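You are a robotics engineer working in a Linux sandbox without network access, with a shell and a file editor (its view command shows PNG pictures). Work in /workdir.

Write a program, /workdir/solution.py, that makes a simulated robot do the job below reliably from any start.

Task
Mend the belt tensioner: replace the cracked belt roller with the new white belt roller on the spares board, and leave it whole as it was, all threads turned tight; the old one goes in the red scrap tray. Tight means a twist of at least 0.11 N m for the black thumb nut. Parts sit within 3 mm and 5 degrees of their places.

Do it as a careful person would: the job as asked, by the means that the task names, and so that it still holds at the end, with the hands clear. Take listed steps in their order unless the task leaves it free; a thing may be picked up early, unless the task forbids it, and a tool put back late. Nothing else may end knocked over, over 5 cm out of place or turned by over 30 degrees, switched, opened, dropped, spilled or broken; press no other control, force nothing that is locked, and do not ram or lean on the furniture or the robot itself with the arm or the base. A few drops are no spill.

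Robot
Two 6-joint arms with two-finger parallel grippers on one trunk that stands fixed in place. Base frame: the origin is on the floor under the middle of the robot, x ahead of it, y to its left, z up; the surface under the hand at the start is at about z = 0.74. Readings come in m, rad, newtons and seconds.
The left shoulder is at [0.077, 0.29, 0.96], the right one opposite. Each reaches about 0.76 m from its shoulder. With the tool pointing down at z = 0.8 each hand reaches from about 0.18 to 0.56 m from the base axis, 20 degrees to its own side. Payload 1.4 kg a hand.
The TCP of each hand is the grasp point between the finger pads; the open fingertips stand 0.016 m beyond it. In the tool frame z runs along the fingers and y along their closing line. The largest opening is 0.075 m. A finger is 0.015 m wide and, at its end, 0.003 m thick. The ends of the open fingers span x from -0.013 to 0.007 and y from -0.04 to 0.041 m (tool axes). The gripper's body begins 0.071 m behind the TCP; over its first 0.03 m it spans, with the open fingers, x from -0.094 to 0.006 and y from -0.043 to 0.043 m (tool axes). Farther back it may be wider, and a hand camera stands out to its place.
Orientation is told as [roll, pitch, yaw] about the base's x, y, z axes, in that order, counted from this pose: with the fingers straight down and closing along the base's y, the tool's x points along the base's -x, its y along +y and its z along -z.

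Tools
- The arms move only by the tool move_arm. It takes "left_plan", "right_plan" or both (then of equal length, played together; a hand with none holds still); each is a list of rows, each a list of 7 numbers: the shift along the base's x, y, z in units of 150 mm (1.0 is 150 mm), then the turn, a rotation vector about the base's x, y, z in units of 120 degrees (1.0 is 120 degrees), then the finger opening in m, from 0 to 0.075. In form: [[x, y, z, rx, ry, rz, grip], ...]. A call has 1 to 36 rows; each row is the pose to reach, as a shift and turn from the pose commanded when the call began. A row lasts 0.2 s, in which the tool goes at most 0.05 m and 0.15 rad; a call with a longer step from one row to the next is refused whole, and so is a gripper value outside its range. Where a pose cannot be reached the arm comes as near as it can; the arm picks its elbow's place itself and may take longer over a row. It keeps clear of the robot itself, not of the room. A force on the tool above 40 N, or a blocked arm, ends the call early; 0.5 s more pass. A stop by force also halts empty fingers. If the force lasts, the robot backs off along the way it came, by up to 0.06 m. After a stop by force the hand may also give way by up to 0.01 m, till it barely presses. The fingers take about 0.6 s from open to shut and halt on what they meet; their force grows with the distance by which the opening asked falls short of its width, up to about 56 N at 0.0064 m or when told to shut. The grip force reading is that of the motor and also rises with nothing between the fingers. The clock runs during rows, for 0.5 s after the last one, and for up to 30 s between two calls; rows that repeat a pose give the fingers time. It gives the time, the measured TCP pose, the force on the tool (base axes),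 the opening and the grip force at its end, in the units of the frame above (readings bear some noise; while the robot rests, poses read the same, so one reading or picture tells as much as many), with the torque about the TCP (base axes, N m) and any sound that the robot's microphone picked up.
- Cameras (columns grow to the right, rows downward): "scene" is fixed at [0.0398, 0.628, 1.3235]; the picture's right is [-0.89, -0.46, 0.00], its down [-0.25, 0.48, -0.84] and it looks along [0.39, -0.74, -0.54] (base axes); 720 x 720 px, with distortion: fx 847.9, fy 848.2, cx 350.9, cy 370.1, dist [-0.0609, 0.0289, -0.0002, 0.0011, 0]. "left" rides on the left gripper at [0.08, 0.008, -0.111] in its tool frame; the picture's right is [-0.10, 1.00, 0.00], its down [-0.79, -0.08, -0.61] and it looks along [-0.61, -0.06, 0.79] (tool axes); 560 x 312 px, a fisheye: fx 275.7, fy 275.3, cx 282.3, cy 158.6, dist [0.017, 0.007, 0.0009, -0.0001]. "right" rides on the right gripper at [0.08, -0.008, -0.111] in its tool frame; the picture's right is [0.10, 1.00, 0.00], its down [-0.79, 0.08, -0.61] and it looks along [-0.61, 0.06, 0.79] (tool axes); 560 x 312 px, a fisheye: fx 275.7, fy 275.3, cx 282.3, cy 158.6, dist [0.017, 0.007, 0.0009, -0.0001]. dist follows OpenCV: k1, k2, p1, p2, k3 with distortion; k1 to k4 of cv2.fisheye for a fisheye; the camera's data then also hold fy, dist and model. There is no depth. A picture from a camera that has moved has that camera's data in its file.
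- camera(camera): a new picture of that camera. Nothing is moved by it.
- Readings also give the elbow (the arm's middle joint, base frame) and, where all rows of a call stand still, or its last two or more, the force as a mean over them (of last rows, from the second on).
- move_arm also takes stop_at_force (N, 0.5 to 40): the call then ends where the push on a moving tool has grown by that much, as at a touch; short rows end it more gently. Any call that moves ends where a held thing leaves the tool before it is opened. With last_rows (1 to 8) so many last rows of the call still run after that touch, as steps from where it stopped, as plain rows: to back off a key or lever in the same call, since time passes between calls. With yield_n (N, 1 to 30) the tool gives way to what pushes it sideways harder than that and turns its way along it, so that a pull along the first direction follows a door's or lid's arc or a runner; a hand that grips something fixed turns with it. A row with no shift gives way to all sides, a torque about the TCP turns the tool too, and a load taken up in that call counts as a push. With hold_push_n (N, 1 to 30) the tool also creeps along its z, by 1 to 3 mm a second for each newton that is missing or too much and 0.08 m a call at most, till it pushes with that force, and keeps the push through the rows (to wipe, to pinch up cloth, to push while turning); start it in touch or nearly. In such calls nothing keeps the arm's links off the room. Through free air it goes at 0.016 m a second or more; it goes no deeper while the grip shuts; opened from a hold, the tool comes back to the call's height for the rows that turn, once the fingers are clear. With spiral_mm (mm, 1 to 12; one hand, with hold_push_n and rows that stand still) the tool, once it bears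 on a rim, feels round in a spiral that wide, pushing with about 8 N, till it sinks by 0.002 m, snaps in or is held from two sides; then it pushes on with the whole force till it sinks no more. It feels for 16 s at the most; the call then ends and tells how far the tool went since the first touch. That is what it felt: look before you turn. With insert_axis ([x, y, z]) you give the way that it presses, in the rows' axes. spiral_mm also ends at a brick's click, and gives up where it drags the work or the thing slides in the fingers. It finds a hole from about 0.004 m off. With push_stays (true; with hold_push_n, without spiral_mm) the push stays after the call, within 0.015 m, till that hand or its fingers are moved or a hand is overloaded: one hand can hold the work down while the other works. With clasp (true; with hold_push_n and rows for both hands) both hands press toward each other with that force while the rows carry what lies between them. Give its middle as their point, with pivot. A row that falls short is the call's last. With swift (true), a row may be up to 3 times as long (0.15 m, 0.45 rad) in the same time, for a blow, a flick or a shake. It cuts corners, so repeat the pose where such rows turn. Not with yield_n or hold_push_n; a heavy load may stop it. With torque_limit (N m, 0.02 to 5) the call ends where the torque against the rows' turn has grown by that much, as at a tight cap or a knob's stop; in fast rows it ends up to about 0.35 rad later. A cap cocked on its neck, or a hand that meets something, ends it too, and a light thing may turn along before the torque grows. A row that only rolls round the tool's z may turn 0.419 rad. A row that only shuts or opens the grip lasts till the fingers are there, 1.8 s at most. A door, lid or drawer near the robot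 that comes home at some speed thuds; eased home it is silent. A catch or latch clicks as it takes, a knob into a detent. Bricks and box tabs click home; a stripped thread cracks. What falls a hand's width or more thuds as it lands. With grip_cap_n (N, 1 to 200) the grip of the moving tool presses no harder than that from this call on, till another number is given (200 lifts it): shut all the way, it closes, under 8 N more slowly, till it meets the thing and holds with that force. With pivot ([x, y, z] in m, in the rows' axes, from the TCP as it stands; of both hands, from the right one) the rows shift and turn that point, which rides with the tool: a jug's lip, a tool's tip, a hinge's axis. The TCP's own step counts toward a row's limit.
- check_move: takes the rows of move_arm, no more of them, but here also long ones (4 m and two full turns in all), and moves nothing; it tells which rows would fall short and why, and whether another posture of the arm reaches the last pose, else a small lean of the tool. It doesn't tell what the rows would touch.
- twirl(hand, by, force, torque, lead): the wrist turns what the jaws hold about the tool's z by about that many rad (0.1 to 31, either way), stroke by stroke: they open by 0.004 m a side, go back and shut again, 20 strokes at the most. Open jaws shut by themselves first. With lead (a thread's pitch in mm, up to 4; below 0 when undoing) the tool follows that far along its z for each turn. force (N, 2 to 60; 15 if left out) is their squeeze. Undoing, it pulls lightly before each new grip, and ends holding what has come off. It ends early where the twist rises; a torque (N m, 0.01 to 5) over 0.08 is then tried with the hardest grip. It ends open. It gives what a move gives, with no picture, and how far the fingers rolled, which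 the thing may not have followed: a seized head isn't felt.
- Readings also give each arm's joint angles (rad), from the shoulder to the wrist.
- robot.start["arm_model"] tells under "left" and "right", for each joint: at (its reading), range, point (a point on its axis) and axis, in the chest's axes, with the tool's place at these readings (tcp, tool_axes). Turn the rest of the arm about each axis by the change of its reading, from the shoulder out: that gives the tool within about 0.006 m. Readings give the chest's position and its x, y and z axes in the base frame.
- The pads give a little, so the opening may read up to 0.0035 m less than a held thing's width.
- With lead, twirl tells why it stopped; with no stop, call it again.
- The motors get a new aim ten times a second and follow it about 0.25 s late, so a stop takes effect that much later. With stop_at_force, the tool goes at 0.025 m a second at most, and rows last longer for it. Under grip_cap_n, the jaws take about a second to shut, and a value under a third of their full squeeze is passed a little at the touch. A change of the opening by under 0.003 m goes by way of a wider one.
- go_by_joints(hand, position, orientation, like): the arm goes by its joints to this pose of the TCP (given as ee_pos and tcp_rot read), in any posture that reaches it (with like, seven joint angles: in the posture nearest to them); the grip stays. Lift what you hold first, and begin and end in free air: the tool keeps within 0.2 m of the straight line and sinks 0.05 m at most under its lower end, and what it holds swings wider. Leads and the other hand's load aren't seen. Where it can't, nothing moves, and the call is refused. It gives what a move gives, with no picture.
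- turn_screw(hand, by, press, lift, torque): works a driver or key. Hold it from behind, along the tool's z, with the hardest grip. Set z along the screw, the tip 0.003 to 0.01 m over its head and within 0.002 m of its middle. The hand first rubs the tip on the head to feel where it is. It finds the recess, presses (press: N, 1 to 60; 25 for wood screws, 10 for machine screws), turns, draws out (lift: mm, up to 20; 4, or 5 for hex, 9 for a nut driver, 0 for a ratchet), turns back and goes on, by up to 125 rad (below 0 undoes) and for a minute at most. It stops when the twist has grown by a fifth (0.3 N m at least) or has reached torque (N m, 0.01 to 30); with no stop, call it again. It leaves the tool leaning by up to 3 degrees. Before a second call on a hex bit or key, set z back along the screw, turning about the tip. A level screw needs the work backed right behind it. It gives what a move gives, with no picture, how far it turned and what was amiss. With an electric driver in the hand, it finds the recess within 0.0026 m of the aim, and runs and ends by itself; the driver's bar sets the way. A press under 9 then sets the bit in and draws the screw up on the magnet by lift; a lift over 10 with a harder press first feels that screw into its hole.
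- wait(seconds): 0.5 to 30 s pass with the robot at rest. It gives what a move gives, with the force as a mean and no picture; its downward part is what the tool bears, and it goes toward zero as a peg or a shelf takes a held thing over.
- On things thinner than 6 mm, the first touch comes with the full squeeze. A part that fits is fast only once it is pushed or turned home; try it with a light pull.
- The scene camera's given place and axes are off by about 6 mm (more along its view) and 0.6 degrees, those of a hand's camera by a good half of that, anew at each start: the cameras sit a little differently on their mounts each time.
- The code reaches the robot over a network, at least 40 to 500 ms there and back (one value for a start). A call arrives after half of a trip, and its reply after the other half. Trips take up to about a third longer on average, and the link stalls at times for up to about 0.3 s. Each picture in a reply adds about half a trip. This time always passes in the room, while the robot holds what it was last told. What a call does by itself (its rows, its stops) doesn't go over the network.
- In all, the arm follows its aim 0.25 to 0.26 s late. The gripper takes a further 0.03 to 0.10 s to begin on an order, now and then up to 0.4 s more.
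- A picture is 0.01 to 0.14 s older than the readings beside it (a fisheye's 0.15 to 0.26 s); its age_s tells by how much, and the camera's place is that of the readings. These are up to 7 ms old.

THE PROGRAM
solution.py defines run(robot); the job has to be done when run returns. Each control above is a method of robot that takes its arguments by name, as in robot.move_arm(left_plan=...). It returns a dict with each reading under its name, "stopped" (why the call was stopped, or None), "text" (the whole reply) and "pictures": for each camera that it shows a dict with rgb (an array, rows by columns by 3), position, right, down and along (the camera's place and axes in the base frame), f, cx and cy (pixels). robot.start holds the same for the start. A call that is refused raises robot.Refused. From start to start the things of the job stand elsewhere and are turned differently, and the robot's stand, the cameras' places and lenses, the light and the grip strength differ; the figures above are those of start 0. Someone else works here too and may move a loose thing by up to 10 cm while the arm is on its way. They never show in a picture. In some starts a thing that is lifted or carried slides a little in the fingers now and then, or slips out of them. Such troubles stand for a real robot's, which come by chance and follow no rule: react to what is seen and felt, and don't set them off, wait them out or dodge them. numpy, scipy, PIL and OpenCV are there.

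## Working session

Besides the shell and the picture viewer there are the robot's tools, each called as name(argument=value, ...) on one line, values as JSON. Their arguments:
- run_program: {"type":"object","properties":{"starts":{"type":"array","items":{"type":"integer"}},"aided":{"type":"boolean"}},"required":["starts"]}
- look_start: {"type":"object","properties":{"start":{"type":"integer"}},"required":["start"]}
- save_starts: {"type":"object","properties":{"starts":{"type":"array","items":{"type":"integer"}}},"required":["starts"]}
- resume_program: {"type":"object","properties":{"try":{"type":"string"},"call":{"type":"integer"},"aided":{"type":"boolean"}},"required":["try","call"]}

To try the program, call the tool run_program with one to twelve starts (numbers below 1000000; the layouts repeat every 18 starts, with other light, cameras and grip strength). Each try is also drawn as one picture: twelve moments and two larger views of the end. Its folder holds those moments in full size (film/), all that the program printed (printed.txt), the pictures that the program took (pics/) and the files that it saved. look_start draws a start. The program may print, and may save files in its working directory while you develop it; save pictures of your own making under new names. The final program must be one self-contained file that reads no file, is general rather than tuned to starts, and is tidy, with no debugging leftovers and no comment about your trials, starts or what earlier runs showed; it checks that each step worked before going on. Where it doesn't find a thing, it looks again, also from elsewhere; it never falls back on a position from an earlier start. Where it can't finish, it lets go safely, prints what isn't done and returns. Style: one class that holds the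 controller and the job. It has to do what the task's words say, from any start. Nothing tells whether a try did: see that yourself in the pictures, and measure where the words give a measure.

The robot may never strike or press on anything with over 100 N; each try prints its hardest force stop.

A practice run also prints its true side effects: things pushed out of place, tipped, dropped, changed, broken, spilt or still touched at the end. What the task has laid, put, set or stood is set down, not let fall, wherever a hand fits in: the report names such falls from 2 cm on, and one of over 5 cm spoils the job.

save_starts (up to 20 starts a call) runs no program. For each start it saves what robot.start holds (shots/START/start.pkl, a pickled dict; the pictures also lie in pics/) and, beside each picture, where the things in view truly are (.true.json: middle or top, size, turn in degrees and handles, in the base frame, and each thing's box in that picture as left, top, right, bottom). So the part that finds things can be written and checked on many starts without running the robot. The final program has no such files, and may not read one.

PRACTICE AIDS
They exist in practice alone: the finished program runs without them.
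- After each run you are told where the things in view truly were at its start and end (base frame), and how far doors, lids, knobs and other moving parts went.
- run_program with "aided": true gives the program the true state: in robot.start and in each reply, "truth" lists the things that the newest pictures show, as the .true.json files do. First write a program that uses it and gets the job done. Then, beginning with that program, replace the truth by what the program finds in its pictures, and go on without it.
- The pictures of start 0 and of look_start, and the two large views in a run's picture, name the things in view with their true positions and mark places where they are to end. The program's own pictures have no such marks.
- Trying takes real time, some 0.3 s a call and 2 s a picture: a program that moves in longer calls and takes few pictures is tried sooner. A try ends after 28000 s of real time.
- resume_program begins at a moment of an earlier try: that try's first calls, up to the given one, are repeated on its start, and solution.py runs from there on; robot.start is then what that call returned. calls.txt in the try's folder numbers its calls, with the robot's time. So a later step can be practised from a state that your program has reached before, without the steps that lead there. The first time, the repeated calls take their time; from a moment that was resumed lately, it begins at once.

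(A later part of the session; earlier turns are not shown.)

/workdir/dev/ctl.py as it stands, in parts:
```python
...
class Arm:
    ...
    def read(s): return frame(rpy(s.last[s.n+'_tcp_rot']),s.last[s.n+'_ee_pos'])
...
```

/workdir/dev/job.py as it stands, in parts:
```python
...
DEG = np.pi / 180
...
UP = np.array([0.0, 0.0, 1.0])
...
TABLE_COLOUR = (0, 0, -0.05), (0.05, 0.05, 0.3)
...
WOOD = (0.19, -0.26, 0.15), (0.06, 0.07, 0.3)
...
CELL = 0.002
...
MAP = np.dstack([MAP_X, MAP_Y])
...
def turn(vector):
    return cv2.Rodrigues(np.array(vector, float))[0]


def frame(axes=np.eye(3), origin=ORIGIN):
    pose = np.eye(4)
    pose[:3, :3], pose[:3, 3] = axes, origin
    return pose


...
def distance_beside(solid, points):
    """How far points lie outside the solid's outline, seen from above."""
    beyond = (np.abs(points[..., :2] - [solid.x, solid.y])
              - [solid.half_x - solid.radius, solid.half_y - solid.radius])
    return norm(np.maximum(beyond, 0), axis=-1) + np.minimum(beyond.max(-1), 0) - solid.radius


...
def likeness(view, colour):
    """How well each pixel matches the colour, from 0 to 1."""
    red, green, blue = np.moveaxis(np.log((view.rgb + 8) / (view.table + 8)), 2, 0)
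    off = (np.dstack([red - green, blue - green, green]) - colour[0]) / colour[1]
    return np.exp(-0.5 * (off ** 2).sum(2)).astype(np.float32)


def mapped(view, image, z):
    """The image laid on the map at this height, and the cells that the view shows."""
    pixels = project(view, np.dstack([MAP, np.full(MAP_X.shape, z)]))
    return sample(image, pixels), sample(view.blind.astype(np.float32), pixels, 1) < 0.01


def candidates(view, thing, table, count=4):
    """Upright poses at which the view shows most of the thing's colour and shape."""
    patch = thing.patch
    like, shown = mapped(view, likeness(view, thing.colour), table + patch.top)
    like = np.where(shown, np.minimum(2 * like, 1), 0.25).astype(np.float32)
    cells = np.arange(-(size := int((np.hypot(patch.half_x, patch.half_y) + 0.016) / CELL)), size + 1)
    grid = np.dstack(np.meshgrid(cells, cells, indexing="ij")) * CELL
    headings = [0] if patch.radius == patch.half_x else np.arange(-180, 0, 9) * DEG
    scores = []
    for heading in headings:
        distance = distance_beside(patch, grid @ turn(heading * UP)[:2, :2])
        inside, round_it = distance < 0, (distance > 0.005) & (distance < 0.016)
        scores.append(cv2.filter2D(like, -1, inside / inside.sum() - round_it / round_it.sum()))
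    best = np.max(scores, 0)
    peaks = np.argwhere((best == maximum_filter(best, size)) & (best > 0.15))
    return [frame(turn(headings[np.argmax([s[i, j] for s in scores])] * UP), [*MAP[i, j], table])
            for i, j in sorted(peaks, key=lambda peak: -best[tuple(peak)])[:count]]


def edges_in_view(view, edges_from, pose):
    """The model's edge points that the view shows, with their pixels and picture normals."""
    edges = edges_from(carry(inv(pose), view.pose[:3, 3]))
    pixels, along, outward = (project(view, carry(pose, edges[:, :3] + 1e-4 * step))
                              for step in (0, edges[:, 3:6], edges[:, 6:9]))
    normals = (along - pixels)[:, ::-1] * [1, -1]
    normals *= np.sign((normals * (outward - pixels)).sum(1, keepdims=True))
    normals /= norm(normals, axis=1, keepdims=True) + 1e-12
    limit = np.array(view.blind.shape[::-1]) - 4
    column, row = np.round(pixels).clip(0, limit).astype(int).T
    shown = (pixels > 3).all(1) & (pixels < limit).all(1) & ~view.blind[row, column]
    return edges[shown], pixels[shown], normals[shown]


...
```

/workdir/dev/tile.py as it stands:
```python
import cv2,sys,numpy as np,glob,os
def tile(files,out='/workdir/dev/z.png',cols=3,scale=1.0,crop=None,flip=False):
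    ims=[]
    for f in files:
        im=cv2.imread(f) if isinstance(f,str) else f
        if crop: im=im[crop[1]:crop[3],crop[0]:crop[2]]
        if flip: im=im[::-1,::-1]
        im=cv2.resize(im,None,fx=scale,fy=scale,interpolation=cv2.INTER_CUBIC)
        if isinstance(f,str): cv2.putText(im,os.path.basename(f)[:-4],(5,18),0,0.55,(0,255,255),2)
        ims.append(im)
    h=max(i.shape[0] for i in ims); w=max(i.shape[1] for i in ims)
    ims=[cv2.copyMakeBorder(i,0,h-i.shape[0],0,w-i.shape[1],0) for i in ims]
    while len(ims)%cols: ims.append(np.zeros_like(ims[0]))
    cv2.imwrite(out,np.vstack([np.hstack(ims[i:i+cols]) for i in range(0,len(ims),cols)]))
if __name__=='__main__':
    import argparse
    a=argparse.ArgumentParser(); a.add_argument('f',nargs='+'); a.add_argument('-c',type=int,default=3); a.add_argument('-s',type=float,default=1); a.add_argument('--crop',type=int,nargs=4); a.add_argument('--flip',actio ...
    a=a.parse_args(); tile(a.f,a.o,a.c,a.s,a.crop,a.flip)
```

```bash
cd /workdir && python3 - <<'EOF'
s=open('dev/job.py').read()
old=s[s.index("def candidates("):s.index("def edges_in_view")]
new='''def ground_cells(view, table):
    """The map's cells that the view shows as bare table, those of table or wood, and all it shows."""
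    bare, shown = mapped(view, likeness(view, TABLE_COLOUR), table)
    wood = mapped(view, likeness(view, WOOD), table)[0]
    return shown & (bare > 0.1), shown & (np.maximum(bare, wood) > 0.1), shown


def candidates(view, thing, table, count=6):
    """Upright poses amid open ground at which the view shows the thing's colour and shape."""
    patch = thing.patch
    like, shown = mapped(view, likeness(view, thing.colour), table + patch.top)
    like = np.where(shown, np.minimum(2 * like, 1), 0.25).astype(np.float32)
    size = int((np.hypot(patch.half_x, patch.half_y) + 0.016) / CELL)
    grid = np.dstack(np.mgrid[-size:size + 1, -size:size + 1]) * CELL
    headings = [0] if patch.radius == patch.half_x else np.arange(-180, 0, 9) * DEG
    scores = []
    for heading in headings:
        distance = distance_beside(patch, grid @ turn(heading * UP)[:2, :2])
        inside, around = distance < 0, (distance > 0.005) & (distance < 0.016)
        scores.append(cv2.filter2D(like, -1, inside / inside.sum() - around / around.sum()))
    _, ground, shown = ground_cells(view, table)
    ground, shown = (cv2.blur(cells.astype(np.float32), (3 * size,) * 2) for cells in (ground, shown))
    best = np.max(scores, 0) * (ground > 0.25 * shown)
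    peaks = np.argwhere((best == maximum_filter(best, size)) & (best > 0.15))
    return [frame(turn(headings[np.argmax([s[i, j] for s in scores])] * UP), [*MAP[i, j], table])
            for i, j in sorted(peaks, key=lambda peak: -best[tuple(peak)])[:count]]


'''
s=s.replace(old,new)
open('dev/job.py','w').write(s)
EOF
time python3 dev/t2.py 20 40
```

```text
20 l 0.99 | T+1.00/129 T-0.43/128 T-0.28/142 | +2:0.96/158 -0.00/108 | +6:0.86/156 | +7:1.00/70/1 -0.73/72/39 -0.55/71/2 -0.33/69/15 -0.37/69/13 -0.75/51/41
20 r 0.96 | T-0.36/152 T+0.35/92
21 l 0.98 | T+1.00/203 T-0.58/78 | +3:0.98/138 -0.00/0 | +10:0.96/156 -0.00/37 | -0.28/70/8 -0.42/70/3 -0.27/68/12 -0.28/68/13 -0.38/72/32 -0.56/26/8
21 r 1.00 | T+0.89/151 T-0.55/99 T-0.00/53 T-0.00/47 | +3:1.00/91 -0.10/59 | +18:0.97/156 | +4:0.92/71/2 -0.47/72/38 -0.45/72/36 -0.72/72/47 -0.76/72/39 -0.45/72/36
22 l 0.99 | T+1.00/44 | +4:0.96/139 | +10:0.98/156 | +3:0.99/71/1 -0.50/71/6 -0.50/71/5 -0.75/68/37 -0.47/55/26 -0.56/72/13
22 r 0.93 | T+0.44/71
23 l 0.91 | T+1.00/153 | +1:0.91/120 -0.00/115 | +9:0.85/123 -0.00/0 | +10:0.99/71/2 -0.43/71/11 -0.38/49/1 -0.51/71/5 -0.51/40/7 -0.47/71/18
23 r 0.96 | T+1.00/51 | +14:0.93/135 | | -0.40/71/16 -0.32/28/3 -0.36/70/7 -0.39/66/28 -0.37/70/4 -0.33/72/32
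24 l 0.97 | T+0.91/118 T-0.27/112 T-0.39/200 | -0.65/158 -0.05/101 | -0.37/105 -0.04/92 | -0.34/71/19 -0.75/71/26 -0.51/72/3 -0.22/72/24 -0.27/84/23 -0.57/71/12
24 r 0.99 | T+0.99/177 T-0.30/151 | +26:0.65/158 -0.00/114 | +4:0.92/156 | -0.77/65/44 -0.38/66/14 -0.55/71/43 -0.74/66/44 -0.71/72/44 +3:0.99/43/21
25 l 0.95 | T+1.00/158 T-0.29/156 T-0.45/122 | +4:0.88/136 -0.00/84 | +4:0.92/156 -0.00/0 | +9:0.92/70/2 -0.27/68/11 -0.44/60/19 -0.41/71/25 -0.71/71/48 -0.38/68/11
25 r 1.00 | T+0.99/172 T-0.50/171 | +2:0.98/158 -0.00/74 | +6:0.99/156 -0.00/0 | +10:0.88/65/4 -0.47/56/10 -0.40/72/16 -0.38/68/4 -0.44/69/17 -0.29/69/2
26 l 0.99 | T+1.00/203 T-0.56/91 T-0.34/145 | +0:0.94/144 | +7:0.87/156 | +8:1.00/71/1 -0.44/62/26 -0.70/71/11 -0.31/68/13 -0.66/71/47 -0.56/44/31
26 r 0.99 | T+1.00/204 T-0.27/127 | +16:0.51/158 -0.00/98 | +3:0.92/130 -0.00/0 -0.00/31 | +4:0.96/66/1 -0.38/69/7 -0.41/69/17 -0.33/70/2 -0.48/59/11 -0.43/69/5
27 l 0.92 | T-0.33/156 T+0.96/74 | +3:0.94/139 -0.00/101 | +10:0.98/150 | +4:1.00/71/1 -0.70/72/41 -0.47/72/45 -0.43/71/2 -0.32/67/16 -0.52/69/14
27 r 0.96 | T+0.34/87
28 l 0.98 | T+0.93/106 T-0.34/151 | +4:0.96/135 | +12:0.90/156 | +4:1.00/70/1 -0.72/72/40 -0.47/72/6 -0.38/68/18 -0.52/17/15 -0.21/67/5
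28 r 0.98 | T+0.96/107 T-0.58/76 T-0.46/161 T-0.60/57 | +24:0.55/158 -0.00/100 | +11:0.84/133 -0.00/0 | +1:0.89/65/4 -0.36/72/13 -0.71/71/45 -0.71/72/45 -0.34/67/31 -0.36/71/11
29 l 1.00 | T+1.00/187 T-0.56/118 | +1:0.92/145 -0.00/0 | +11:0.99/156 -0.00/0 -0.00/0 | -0.55/71/5 +0:1.00/67/1 -0.72/71/43 -0.49/71/23 -0.45/66/30 -0.37/67/17
29 r 0.99 | T+1.00/141 | +23:0.69/145 -0.00/104 | +5:0.97/119 -0.00/40 | -0.75/71/25 -0.45/71/15 -0.48/69/17 -0.30/67/7
30 l 1.00 | T+0.99/261 | +2:0.93/149 -0.00/90 | +6:0.98/156 -0.00/0 -0.00/21 | -0.47/72/5 -0.20/56/2 -0.55/72/19 -0.34/69/6 -0.44/72/21 -0.54/67/25
30 r 1.00 | T+1.00/187 | -0.63/158 -0.00/92 | +2:1.00/135 -0.00/0 -0.00/25 | -0.72/71/39 -0.75/71/41 -0.72/72/41 -0.39/68/17 -0.40/64/9 -0.48/72/5
31 l 1.00 | T+1.00/191 T-0.34/143 | +3:0.98/123 -0.00/0 | +12:0.98/156 -0.00/0 -0.00/30 | -0.68/71/38 -0.41/66/25 -0.77/72/5 -0.41/69/9 -0.64/71/36 -0.38/71/8
31 r 1.00 | T+1.00/195 | +15:0.74/135 -0.01/82 | +3:1.00/150 -0.00/0 -0.00/65 | +2:0.98/68/1 -0.52/72/10 -0.43/72/35 -0.58/71/20 -0.13/69/6 -0.20/70/3
32 l 0.94 | T+0.99/150 | +2:0.89/105 -0.00/112 | +4:0.95/65 -0.00/17 | +3:1.00/69/1 -0.47/51/2 -0.41/71/7 -0.75/66/47 -0.21/24/6
32 r 0.98 | T+0.99/36 | +8:0.96/134 | +2:0.99/141 | +5:1.00/67/1 -0.72/72/48 -0.22/62/4 -0.73/67/48 -0.13/69/4 -0.25/66/4
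33 l 0.99 | T+1.00/127 T-0.38/152 T-0.48/101 | +4:0.95/131 -0.00/95 | +6:0.93/147 -0.00/0 | -0.62/62/13 +4:1.00/71/17 -0.62/47/17 -0.48/71/4 -0.74/58/46 -0.80/72/43
33 r 0.99 | T+0.94/160 | +6:0.99/158 -0.00/83 | +2:0.93/131 | -0.73/71/47 -0.33/64/26 -0.44/71/6 -0.24/65/23 -0.47/68/22 +2:0.99/55/20
34 l 1.00 | T+1.00/177 | +5:0.95/146 -0.00/104 -0.00/0 | +10:0.96/156 -0.00/0 -0.00/29 | +2:1.00/69/2 -0.75/71/41 -0.48/56/2 -0.57/60/6 -0.64/14/4 -0.70/72/41
34 r 0.99 | T+0.96/81 | +6:0.96/142 -0.00/104 | +5:0.95/74 -0.00/0 | -0.55/71/8 -0.55/71/12 +3:1.00/69/2 -0.79/72/24 -0.58/72/6 -0.70/72/33
35 l 1.00 | T+0.99/166 T-0.35/158 T-0.35/173 T-0.53/97 | +7:1.00/108 -0.00/114 -0.02/92 | +13:0.95/156 | +8:0.97/70/1 -0.50/72/34 -0.66/71/3 -0.51/72/41 -0.42/62/38 -0.36/69/14
35 r 0.99 | T-0.24/42 T+0.99/244 T-0.56/173 | +13:1.00/124 -0.00/80 | +2:0.99/156 -0.00/37 -0.00/25 | +0:0.94/58/3 -0.32/61/28 -0.52/71/24 -0.24/69/6 -0.66/71/36 -0.47/72/19
36 l 0.99 | T+1.00/195 T-0.40/118 | +1:0.94/158 -0.00/101 -0.00/102 | +10:0.97/156 -0.00/0 | -0.71/71/41 -0.39/67/18 -0.50/71/20 -0.49/72/40 -0.33/69/4 +1:0.94/43/4
36 r 0.99 | T+1.00/172 | +5:1.00/158 -0.00/76 | +3:0.99/134 -0.00/0 -0.00/0 | -0.40/64/10 -0.71/71/45 -0.25/62/6 -0.84/71/43 -0.72/72/45 -0.35/68/7
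37 l 1.00 | T+1.00/172 T-0.35/158 | +6:0.72/158 -0.00/104 | +6:0.97/154 -0.00/0 | +2:1.00/72/0 -0.52/72/41 -0.70/72/41 -0.67/72/40 -0.64/72/5 -0.43/72/3
37 r 0.99 | T+1.00/199 T-0.18/250 T-0.21/146 | +11:0.99/158 -0.00/0 | +2:1.00/108 -0.00/0 -0.00/39 | +1:0.97/66/3 -0.34/64/3 -0.45/69/10 -0.45/69/10 -0.22/59/21 -0.32/72/43
38 l 0.97 | T+0.96/122 T-0.35/150 T-0.30/204 T-0.35/142 | +3:0.95/110 | +9:0.83/156 | -0.39/71/20 -0.71/72/43 -0.55/72/22 -0.40/61/38 -0.55/69/15 -0.30/66/27
38 r 0.95 | T-0.40/151 T+0.30/85
39 l 1.00 | T+0.99/199 T-0.33/204 T-0.63/146 T-0.73/78 | +2:0.97/138 -0.00/81 | +11:0.96/156 -0.02/47 -0.00/52 | -0.43/70/5 -0.56/52/14 -0.75/71/48 -0.43/69/8 -0.51/71/17 -0.44/72/28
39 r 1.00 | T+0.98/208 T-0.23/117 | +27:0.65/158 -0.00/78 | +3:1.00/115 -0.00/0 -0.00/18 | +2:0.97/69/2 -0.40/68/6 -0.70/72/48 -0.29/69/4 -0.43/62/28 -0.48/71/35
real	0m50.500s
user	0m48.789s
sys	0m1.091s
```

```bash
cd /workdir; ls; ls dev runs; cat dev/job.py
```

```text
dev
pics
runs
shots
solution.py
start0
dev:
__pycache__
basic.py
cal1.pkl
cal1.py
cal2.pkl
cal2.py
cal3.pkl
cal3.py
cal4.py
cal5.py
col.py
ctl.py
fing.py
fing2.py
fing3.pkl
fing3.py
fr1.py
fr2.py
fr3.py
fr4.py
job.py
lst.py
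lst2.py
m0.png
m1.png
m2.png
mont.py
plot.py
t1.py
t2.py
tile.py
vis.py
z.png

runs:
002_start1
003_start0
004_start0
004_start13
004_start17
004_start4
004_start5
004_start8
007_start0
008_start0
009_start0
010_start0
010_start18
010_start36
010_start54
010_start72
010_start90
011_start0
012_start0
012_start4
012_start8
"""Mend the belt tensioner: swap its cracked roller for the new one.

The arms' readings are off by centimetres, so the hand cameras guide every step.
Edge models of the things are fitted to the pictures, and each sight of the
tensioner also refines an error model of the arm that looked.

Lengths are in m and angles in rad. A pose is a 4 x 4 matrix in the base frame;
a thing's own frame stands on the middle of its underside.
"""
from collections import namedtuple
from functools import lru_cache, partial
from types import SimpleNamespace

import cv2
import numpy as np
from numpy.linalg import inv, norm
from scipy.ndimage import distance_transform_edt, gaussian_filter1d, maximum_filter
from scipy.spatial.transform import Rotation

DEG = np.pi / 180
ORIGIN = np.zeros(3)
UP = np.array([0.0, 0.0, 1.0])
FINGERS_DOWN = np.diag([-1.0, 1.0, -1.0])

# ---------------------------------------------------------------- the things

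# An upright prism with a rounded rectangular outline. Where it has a cue, its
# outline is sought in pictures: cue . rgb is greater inside than outside.
Solid = namedtuple("Solid", "x y half_x half_y radius bottom top cue weight front",
                   defaults=(None, 1.0, True))
# A thing is searched for by the colour and shape of its patch, then fitted by its solids.
Thing = namedtuple("Thing", "name colour patch solids")


def disc(x, y, radius, *rest):
    return Solid(x, y, radius, radius, radius, *rest)


def stacked(solids, x, z):
    return tuple(s._replace(x=x, bottom=s.bottom + z, top=s.top + z) for s in solids)


ANY, DARK, BLUE, NOT_BLUE = (0, 0, 0), (-0.33, -0.33, -0.33), (0, 0, 1), (0, 0, -1)
RED, NOT_RED, YELLOW, GREY = (1, -1, 0), (-1, 0, 0), (1, 0, -1), (0.95, -1.05, -0.05)

# Mean and spread of log(r / g), log(b / g) and log(g), all relative to the table.
TABLE_COLOUR = (0, 0, -0.05), (0.05, 0.05, 0.3)
ORANGE = (0.57, -0.62, -0.15), (0.13, 0.15, 0.4)
SCARLET = (1.0, -0.1, -0.8), (0.2, 0.15, 0.5)
WOOD = (0.19, -0.26, 0.15), (0.06, 0.07, 0.3)
WHITE = (0.08, -0.05, 0.42), (0.08, 0.08, 0.2)
BROWN = (0.2, -0.35, -0.25), (0.08, 0.1, 0.35)
BLACK = (0.09, -0.03, -1.1), (0.1, 0.1, 0.35)

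TABLE_Z = 0.74
POST_X = 0.038        # the cracked roller's post, along the tensioner
ROLLER_SEAT = 0.043   # heights on that post, above the table
NUT_SEAT = 0.064      # also the top of the shoulder that the roller slides over
STUD_TOP = 0.073
THREAD_LENGTH = 0.0065
PITCH = 0.001
TIGHT_TWIST = 0.11

SPOOL = (disc(0, 0, 0.018, 0, 0.0025), disc(0, 0, 0.015, 0.0025, 0.0175),
         disc(0, 0, 0.018, 0.0175, 0.02))
NEW_ROLLER = Thing("white roller", WHITE, disc(0, 0, 0.018, 0, 0.018), SPOOL + (
    disc(0, 0, 0.018, 0.0025, 0.0025, BLUE, 0.5), disc(0, 0, 0.018, 0.02, 0.02, ANY),
    disc(0, 0, 0.0055, 0.02, 0.02, NOT_BLUE)))
OLD_ROLLER = Thing("cracked roller", BROWN, disc(0, 0, 0.02, 0, 0.012), (
    disc(0, 0, 0.018, 0, 0.0025, ANY), SPOOL[1], SPOOL[2],
    disc(0, 0, 0.018, 0.02, 0.02, ANY), disc(0, 0, 0.0055, 0.02, 0.02, DARK, 0.5)))
NUT = Thing("thumb nut", BLACK, disc(0, 0, 0.014, 0, 0.01), (
    disc(0, 0, 0.008, 0, 0.0047), disc(0, 0, 0.0128, 0.0047, 0.016, DARK, 0.7),
    disc(0, 0, 0.005, 0.0163, 0.0163, YELLOW)))
PLATE = Solid(0, 0, 0.0619, 0.0219, 0.008, 0.0338, 0.04, RED)
TENSIONER = Thing("tensioner", ORANGE, PLATE, (
    Solid(0, 0, 0.08, 0.05, 0.005, 0, 0.0117, GREY, 0.3, False),
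    Solid(0, 0, 0.075, 0.02, 0.001, 0.012, 0.034), PLATE,
    disc(0, -0.012, 0.004, 0.0406, 0.0406, NOT_RED), disc(0, 0.012, 0.004, 0.0406, 0.0406, NOT_RED),
    *stacked(SPOOL, -POST_X, ROLLER_SEAT), *stacked(NUT.solids, -POST_X, NUT_SEAT),
    disc(POST_X, 0, 0.018, 0.04, 0.063), disc(POST_X, 0, 0.013, 0.063, 0.087)))
TRAY = Thing("scrap tray", SCARLET, Solid(0, 0, 0.065, 0.055, 0.005, 0, 0.018),
             (Solid(0, 0, 0.065, 0.055, 0.005, 0, 0.03, RED),))
TRAY_FLOOR = 0.004
TRAY_WALLS = (Solid(0, 0, 0.065, 0.055, 0, 0, TRAY_FLOOR),
              *(Solid(x, 0, 0.003, 0.055, 0, 0, 0.03) for x in (-0.062, 0.062)),
              *(Solid(0, y, 0.065, 0.003, 0, 0, 0.03) for y in (-0.052, 0.052)))
BOARD = Thing("spares board", WOOD, Solid(0, 0, 0.055, 0.055, 0.001, 0, 0.009),
              (Solid(0, 0, 0.055, 0.055, 0.001, 0.009, 0.009, YELLOW),
               Solid(0, 0, 0.055, 0.055, 0.001, 0, 0.009), disc(0, 0, 0.004, 0.009, 0.015)))

# How a part is held: its width, the grasp point's height on it, the squeeze and the opening.
Hold = namedtuple("Hold", "width height force opening")
HOLDS = {NUT: Hold(0.0256, 0.0125, 25, 0.042), NEW_ROLLER: Hold(0.036, 0.017, 45, 0.056),
         OLD_ROLLER: Hold(0.036, 0.017, 45, 0.056)}

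# ---------------------------------------------------------------- the hands

FULLY_OPEN = 0.075
GRASP_POINT = np.array([-0.001, 0.0, 0.007])
LEANS = np.arange(5, 41, 5) * DEG       # of the fingers, away from the robot
SWINGS = np.arange(-90, 91, 10) * DEG   # of the hand, from straight out
# Silhouettes of the left hand's two open fingers in mm: the outer edge as
# (thickness, z) at x = 6, the pad's slanted edge as (x, z). The right hand mirrors them.
FINGER_BACKS = {
    -1: [(3.23, 11.91), (4.56, 4.55), (6.05, -4.11), (7.53, -11.97), (10.54, -19.24),
         (14.73, -29.2), (18.52, -38.26)],
    1: [(4.13, 8.21), (5.64, 0.04), (7.02, -8.7), (9.73, -17.07), (13.05, -24.63),
        (17.28, -34.87), (21.24, -44.32)]}
FINGER_PADS = {
    -1: [(-4.27, 15.05), (-6.32, 13.55), (-11.16, 8.05), (-15.79, 3.05), (-20.87, -3.95),
         (-24.8, -9.97), (-30.79, -18.96)],
    1: [(-2.85, 13.7), (-5.4, 12.18), (-10.08, 6.66), (-14.91, 1.65), (-19.51, -5.36),
        (-22.85, -11.36), (-28.14, -20.36)]}
# Places to look from, for the left hand: x, y, height above the table, lean, heading.
LOOKOUTS = [(0.27, 0.16, 0.25, 0, 0), (0.30, 0.05, 0.24, 0, -15 * DEG),
            (0.30, 0.30, 0.25, 0, -10 * DEG), (0.42, 0.14, 0.25, -10 * DEG, -15 * DEG),
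            (0.26, 0.12, 0.23, -25 * DEG, -30 * DEG)]
PARKING = (0.28, 0.36, 0.26, 0, 0)

# The table as a map of square cells.
CELL = 0.002
MAP_X, MAP_Y = np.meshgrid(np.arange(0.12, 0.76, CELL), np.arange(-0.56, 0.56, CELL), indexing="ij")
MAP = np.dstack([MAP_X, MAP_Y])

Setback = type("Setback", (Exception,), {"__doc__": "A step went wrong and has to be begun again."})

# ---------------------------------------------------------------- geometry


def turn(vector):
    return cv2.Rodrigues(np.array(vector, float))[0]


def frame(axes=np.eye(3), origin=ORIGIN):
    pose = np.eye(4)
    pose[:3, :3], pose[:3, 3] = axes, origin
    return pose


def carry(pose, points):
    return np.asarray(points) @ pose[:3, :3].T + pose[:3, 3]


def raised(pose, height):
    return frame(origin=height * UP) @ pose


def moved(pose, step, about=ORIGIN):
    """The pose shifted by step[:3] and turned by step[3:] about a point of its own frame."""
    axes, pivot = turn(step[3:]), carry(pose, about)
    return frame(axes, pivot - axes @ pivot + step[:3]) @ pose


def gap(goal, pose, about=ORIGIN):
    """The step with which moved() takes the pose to the goal."""
    return np.r_[carry(goal, about) - carry(pose, about),
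                 Rotation.from_matrix(goal[:3, :3] @ pose[:3, :3].T).as_rotvec()]


def slant(pose):
    return np.arccos(np.clip(pose[2, 2], -1, 1))


def swivel(start, end):
    """The least rotation from one unit vector to another."""
    axis = np.cross(start, end)
    return turn(axis / (norm(axis) + 1e-12) * np.arctan2(norm(axis), start @ end))


def hand_axes(lean, heading):
    return turn(heading * UP) @ turn([0, -lean, 0]) @ FINGERS_DOWN


def line(start, end, pace=0.03):
    step = gap(end, start)
    count = int(np.ceil(max(norm(step[:3]) / pace, norm(step[3:]) / 0.12, 1)))
    return [moved(start, step * k / count) for k in range(1, count + 1)]


def forward(chain, joints):
    """The tool's pose at these joint angles, and the joints' axes and points."""
    pose, axes, points = np.eye(4), [], []
    for axis, point, angle in zip(chain.axes, chain.points, joints - chain.zero):
        axes.append(pose[:3, :3] @ axis)
        points.append(carry(pose, point))
        rotation = turn(axis * angle)
        pose = pose @ frame(rotation, point - rotation @ point)
    return pose @ chain.tool, np.array(axes), np.array(points)


def backward(chain, goal, joints):
    """Joint angles that bring the tool as near to the goal as it comes, and the rest of the way."""
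    for _ in range(14):
        pose, axes, points = forward(chain, joints)
        miss = gap(goal, pose)
        if norm(miss) < 2e-4:
            break
        rates = np.c_[np.cross(axes, pose[:3, 3] - points), axes].T
        step = rates.T @ np.linalg.solve(rates @ rates.T + 1e-5 * np.eye(6), miss)
        joints = joints + step * min(1, 0.5 / np.abs(step).max())
    return joints, norm(miss)


def finger_corners(opening):
    """The corners of the two fingers, in the tool frame."""
    corners = np.array([(7, 0, 16), (7, 4, 14), (-6, 0, 16), (-12, 0, 9), (-60, 0, -65),
                        (7, 25, -50), (7, 27, -70), (7, 0, -70)]) / 1000 + [0, opening / 2, 0]
    return corners, corners * [1, -1, 1]


@lru_cache(None)
def hand_points(opening):
    """Points all over the fingers, the gripper's body and its camera, in the tool frame."""
    parts = [np.linspace(corners[a], corners[b], 7) for corners in finger_corners(opening)
             for a, b in ((0, 7), (1, 5), (2, 4), (5, 6))]
    for xs, ys, zs in (((-0.094, 0.008), (-0.05, 0.05), (-0.1, -0.071)),
                       ((0.065, 0.108), (-0.025, 0.025), (-0.14, -0.098))):
        grid = np.meshgrid(np.linspace(*xs, 5), np.linspace(*ys, 5), zs)
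        parts.append(np.stack(grid, -1).reshape(-1, 3))
    return np.vstack(parts)

# ---------------------------------------------------------------- solids and their edges


def distance_beside(solid, points):
    """How far points lie outside the solid's outline, seen from above."""
    beyond = (np.abs(points[..., :2] - [solid.x, solid.y])
              - [solid.half_x - solid.radius, solid.half_y - solid.radius])
    return norm(np.maximum(beyond, 0), axis=-1) + np.minimum(beyond.max(-1), 0) - solid.radius


@lru_cache(None)
def outline(solid):
    """Points round the solid's outline, about 3 mm apart, and their outward normals."""
    straight = np.array([solid.half_x, solid.half_y]) - solid.radius
    arc_count = max(3, round(solid.radius * np.pi / 2 / 0.003))
    points, normals = [], []
    for k, signs in enumerate([(1, 1), (-1, 1), (-1, -1), (1, -1)]):
        angles = (k + (np.arange(arc_count) + 0.5) / arc_count) * np.pi / 2
        normals.append(np.c_[np.cos(angles), np.sin(angles)])
        points.append(straight * signs + solid.radius * normals[-1])
        length = 2 * straight[k % 2]
        count = round(length / 0.003)
        outward = np.array([np.cos((k + 1) * np.pi / 2), np.sin((k + 1) * np.pi / 2)])
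        along = np.outer((np.arange(count) + 0.5) * length / max(count, 1), [-outward[1], outward[0]])
        normals.append(np.tile(outward, (count, 1)))
        points.append(straight * signs + solid.radius * outward + along)
    flat = [(0, 0), (0, 1)]
    return np.pad(np.vstack(points) + [solid.x, solid.y], flat), np.pad(np.vstack(normals), flat)


def hides(solid, points, eye):
    """Which points the solid covers, seen from the eye."""
    rays = eye - points
    rise = np.where(np.abs(rays[:, 2:]) < 1e-6, 1e-6, rays[:, 2:])
    span = np.sort(([solid.bottom, solid.top + 0.0007] - points[:, 2:]) / rise, 1).clip(0, 1)
    steps = span[:, :1] + np.diff(span) * np.linspace(0.02, 1, 14)
    nearest = distance_beside(solid, points[:, None] + steps[..., None] * rays[:, None]).min(1)
    return (np.diff(span)[:, 0] > 1e-4) & (points[:, 2] < solid.top - 1e-4) & (nearest < 0.0007)


def solid_edges(solids, eye):
    """The visible edges, as rows of point, tangent, outward direction, cue and weight."""
    rows = []
    for solid in (s for s in solids if s.cue):
        points, normals = outline(solid)
        facing = (((eye - points) * normals).sum(1) > 0) & (solid.top > solid.bottom)
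        points = points + np.outer(np.where(facing, solid.bottom, solid.top), UP)
        edges = np.c_[points, np.cross(UP, normals), normals][~facing | solid.front]
        if solid.half_x == solid.radius and solid.top - solid.bottom > 0.005:
            sight = (eye - [solid.x, solid.y, 0]) * [1, 1, 0]
            angle = np.arccos(min(1, solid.radius / norm(sight)))
            for normal in (turn(sign * angle * UP) @ sight / norm(sight) for sign in (-1, 1)):
                foot = solid.radius * normal + [solid.x, solid.y, 0]
                heights = np.linspace(solid.bottom + 0.002, solid.top - 0.002, 4)
                edges = np.vstack([edges, [np.r_[foot + z * UP, UP, normal] for z in heights]])
        for other in solids:
            if other is not solid and other.top > other.bottom:
                edges = edges[~hides(other, edges[:, :3], eye)]
        rows.append(np.c_[edges, np.tile([*solid.cue, solid.weight], (len(edges), 1))])
    return np.vstack(rows)


def finger_edges(side):
    """The edges of a hand's open fingers, in the rows of solid_edges()."""
    rows = []
    for finger in (-1, 1):
        outward = np.array([0, side * finger, 0])
        back, pad = np.array(FINGER_BACKS[finger]) / 1000, np.array(FINGER_PADS[finger]) / 1000
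        for corners, normal in ((np.outer(back[:, 1], UP) + np.outer(back[:, 0], outward)
                                 + [0.006, 0, 0], outward),
                                (np.insert(pad, 1, 0, axis=1), -outward)):
            corners = corners + outward * FULLY_OPEN / 2
            for start, along in zip(corners, np.diff(corners, axis=0)):
                rows += [np.r_[start + along * share, along / norm(along), normal, DARK, 1]
                         for share in (0.125, 0.375, 0.625, 0.875)]
    return np.array(rows)

# ---------------------------------------------------------------- pictures


def make_view(picture):
    axes = Rotation.from_matrix(np.array([picture[k] for k in ("right", "down", "along")]).T)
    rgb = picture["rgb"].astype(np.float32)
    return SimpleNamespace(rgb=rgb, pose=frame(axes.as_matrix(), picture["position"]),
                           focal=np.array([picture["f"], picture["fy"]]), lens=picture["dist"],
                           centre=np.array([picture["cx"], picture["cy"]]),
                           blind=np.zeros(rgb.shape[:2], bool))


def project(view, points):
    """The pixels at which a fisheye view shows these points."""
    points = carry(inv(view.pose), points)
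    off_axis = norm(points[..., :2], axis=-1, keepdims=True) + 1e-12
    angle = np.arctan2(off_axis, points[..., 2:])
    angle = angle * np.polyval([*view.lens[::-1], 1], angle * angle)
    return points[..., :2] * angle / off_axis * view.focal + view.centre


def sample(image, pixels, outside=0):
    return cv2.remap(image, pixels.astype(np.float32), None, cv2.INTER_LINEAR,
                     borderValue=(outside,) * 3)


def covered(view, hulls, border=3):
    """The pixels covered by the convex hulls of these sets of points."""
    mask = np.zeros(view.blind.shape, np.uint8)
    for points in hulls:
        pixels = np.round(project(view, points)).astype(np.int32)
        cv2.fillConvexPoly(mask, cv2.convexHull(pixels), 1)
    return cv2.dilate(mask, np.ones((2 * border + 1,) * 2, np.uint8)) > 0


def hulls_of(solids, pose):
    return [carry(pose, np.vstack([outline(s)[0] + z * UP for z in (s.bottom, s.top)])) for s in solids]


def blinded(view, hulls, border=3):
    """The view with whatever lies within these hulls left out."""
    return SimpleNamespace(**{**vars(view), "blind": view.blind | covered(view, hulls, border)})


def likeness(view, colour):
    """How well each pixel matches the colour, from 0 to 1."""
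    red, green, blue = np.moveaxis(np.log((view.rgb + 8) / (view.table + 8)), 2, 0)
    off = (np.dstack([red - green, blue - green, green]) - colour[0]) / colour[1]
    return np.exp(-0.5 * (off ** 2).sum(2)).astype(np.float32)


def mapped(view, image, z):
    """The image laid on the map at this height, and the cells that the view shows."""
    pixels = project(view, np.dstack([MAP, np.full(MAP_X.shape, z)]))
    return sample(image, pixels), sample(view.blind.astype(np.float32), pixels, 1) < 0.01


def ground_cells(view, table):
    """The map's cells that the view shows as bare table, those of table or wood, and all it shows."""
    bare, shown = mapped(view, likeness(view, TABLE_COLOUR), table)
    wood = mapped(view, likeness(view, WOOD), table)[0]
    return shown & (bare > 0.1), shown & (np.maximum(bare, wood) > 0.1), shown


def candidates(view, thing, table, count=6):
    """Upright poses amid open ground at which the view shows the thing's colour and shape."""
    patch = thing.patch
    like, shown = mapped(view, likeness(view, thing.colour), table + patch.top)
    like = np.where(shown, np.minimum(2 * like, 1), 0.25).astype(np.float32)
    size = int((np.hypot(patch.half_x, patch.half_y) + 0.016) / CELL)
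    grid = np.dstack(np.mgrid[-size:size + 1, -size:size + 1]) * CELL
    headings = [0] if patch.radius == patch.half_x else np.arange(-180, 0, 9) * DEG
    scores = []
    for heading in headings:
        distance = distance_beside(patch, grid @ turn(heading * UP)[:2, :2])
        inside, around = distance < 0, (distance > 0.005) & (distance < 0.016)
        scores.append(cv2.filter2D(like, -1, inside / inside.sum() - around / around.sum()))
    _, ground, shown = ground_cells(view, table)
    ground, shown = (cv2.blur(cells.astype(np.float32), (3 * size,) * 2) for cells in (ground, shown))
    best = np.max(scores, 0) * (ground > 0.25 * shown)
    peaks = np.argwhere((best == maximum_filter(best, size)) & (best > 0.15))
    return [frame(turn(headings[np.argmax([s[i, j] for s in scores])] * UP), [*MAP[i, j], table])
            for i, j in sorted(peaks, key=lambda peak: -best[tuple(peak)])[:count]]


def edges_in_view(view, edges_from, pose):
    """The model's edge points that the view shows, with their pixels and picture normals."""
    edges = edges_from(carry(inv(pose), view.pose[:3, 3]))
    pixels, along, outward = (project(view, carry(pose, edges[:, :3] + 1e-4 * step))
                              for step in (0, edges[:, 3:6], edges[:, 6:9]))
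    normals = (along - pixels)[:, ::-1] * [1, -1]
    normals *= np.sign((normals * (outward - pixels)).sum(1, keepdims=True))
    normals /= norm(normals, axis=1, keepdims=True) + 1e-12
    limit = np.array(view.blind.shape[::-1]) - 4
    column, row = np.round(pixels).clip(0, limit).astype(int).T
    shown = (pixels > 3).all(1) & (pixels < limit).all(1) & ~view.blind[row, column]
    return edges[shown], pixels[shown], normals[shown]


def contrast(slopes, cues):
    """How strongly colour slopes, taken outward across edges, speak for the edges' cues."""
    return np.where(cues.any(-1), -(slopes * cues).sum(-1), 0.5 * norm(slopes, axis=-1))


def slide_onto(view, edges_from, pose, reach):
    """The pose, slid across the picture by up to so many pixels to where its edges show best."""
    edges, pixels, normals = edges_in_view(view, edges_from, pose)
    if not len(edges):
        return pose
    smooth = cv2.GaussianBlur(view.rgb, (0, 0), 1.5)
    across, down = (np.pad(np.gradient(smooth, axis=axis) * ~view.blind[..., None],
                           [(reach, reach), (reach, reach), (0, 0)]) for axis in (1, 0))
    score = 0
    for edge, (column, row), normal in zip(edges, np.round(pixels).astype(int), normals):
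        window = np.s_[row:row + 2 * reach + 1, column:column + 2 * reach + 1]
        slopes = across[window] * normal[0] + down[window] * normal[1]
        score = score + edge[12] * contrast(slopes, edge[9:12]).clip(-2, 5)
    shift = np.array(np.unravel_index(score.argmax(), score.shape))[::-1] - reach
    middle = carry(pose, edges[:, :3].mean(0))
    sideways = np.linalg.svd([middle - view.pose[:3, 3]])[2][1:]
    rates = (project(view, middle + 0.001 * sideways) - project(view, middle)) / 0.001
    return frame(origin=np.linalg.solve(rates.T, shift) @ sideways) @ pose


def fit(view, edges_from, pose, spread, prior=None, about=ORIGIN, reaches=(8, 6, 4, 3, 2.5, 2.5)):
    """Fit a model's edges to the view, holding it to the prior pose within the spread.

    Gives the pose, the share of the edges that was found, their number and the
    information that they hold about the pose.
    """
    prior = pose if prior is None else prior
    stiffness = 1 / np.square(spread)
    for reach in reaches:
        edges, pixels, normals = edges_in_view(view, edges_from, pose)
        if len(edges) < 12:
            return SimpleNamespace(pose=pose, quality=0.0, count=0, information=np.diag(stiffness))
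        steps = np.arange(-reach - 3, reach + 3.01, 0.5)
        lines = pixels[:, None] + steps[:, None] * normals[:, None]
        lines = lines.clip(1, np.array(view.blind.shape[::-1]) - 2)
        profiles = sum(sample(view.rgb, lines + side * normals[:, None, ::-1] * [1, -1])
                       for side in (-1, 0, 1)) / 3
        strength = contrast(2 * gaussian_filter1d(profiles, 1.4, axis=1, order=1), edges[:, None, 9:12])
        peaks = (strength == maximum_filter(strength, (1, 3))) & (np.abs(steps) <= reach)
        scores = np.where(peaks, strength * np.exp(-0.5 * (steps / reach) ** 2), 0)
        rows, best = np.arange(len(edges)), scores.argmax(1).clip(1, len(steps) - 2)
        before, peak, after = (strength[rows, best + k] for k in (-1, 0, 1))
        offsets = steps[best] + (0.25 * (before - after)
                                 / np.minimum(before - 2 * peak + after, -1e-6)).clip(-0.5, 0.5)
        found = ((scores[rows, best] - 1) / 4).clip(0, 1)

        def misses(trial):
            return ((project(view, carry(trial, edges[:, :3])) - pixels) * normals).sum(1) - offsets

        for scale, power in ((0.5, 1), (0.22, 1), (0.22, 2), (0.22, 2)):
            miss = misses(pose)
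            rates = np.array([misses(moved(pose, 1e-4 * e, about)) - miss for e in np.eye(6)]) / 1e-4
            weighted = rates * found * edges[:, 12] / (1 + (miss / (reach * scale)) ** 2) ** power
            information = weighted @ rates.T + np.diag(stiffness)
            pull = weighted @ miss + gap(pose, prior, about) * stiffness
            pose = moved(pose, -np.linalg.solve(information, pull), about)
    quality = np.average((np.abs(misses(pose)) < 1) & (found > 0.2), weights=edges[:, 12])
    return SimpleNamespace(pose=pose, quality=quality, count=len(edges), information=information)


def fit_thing(view, thing, pose, spread, slide=0):
    """Fit a thing that is expected at the pose, first sliding it by up to so many pixels."""
    edges_from = partial(solid_edges, thing.solids)
    start = slide_onto(view, edges_from, pose, slide) if slide else pose
    return fit(view, edges_from, start, spread, pose, thing.patch.top * UP)


def spread_of(sideways, height, tilt, spin=0.2):
    return np.array([sideways, sideways, height, tilt, tilt, spin])
```

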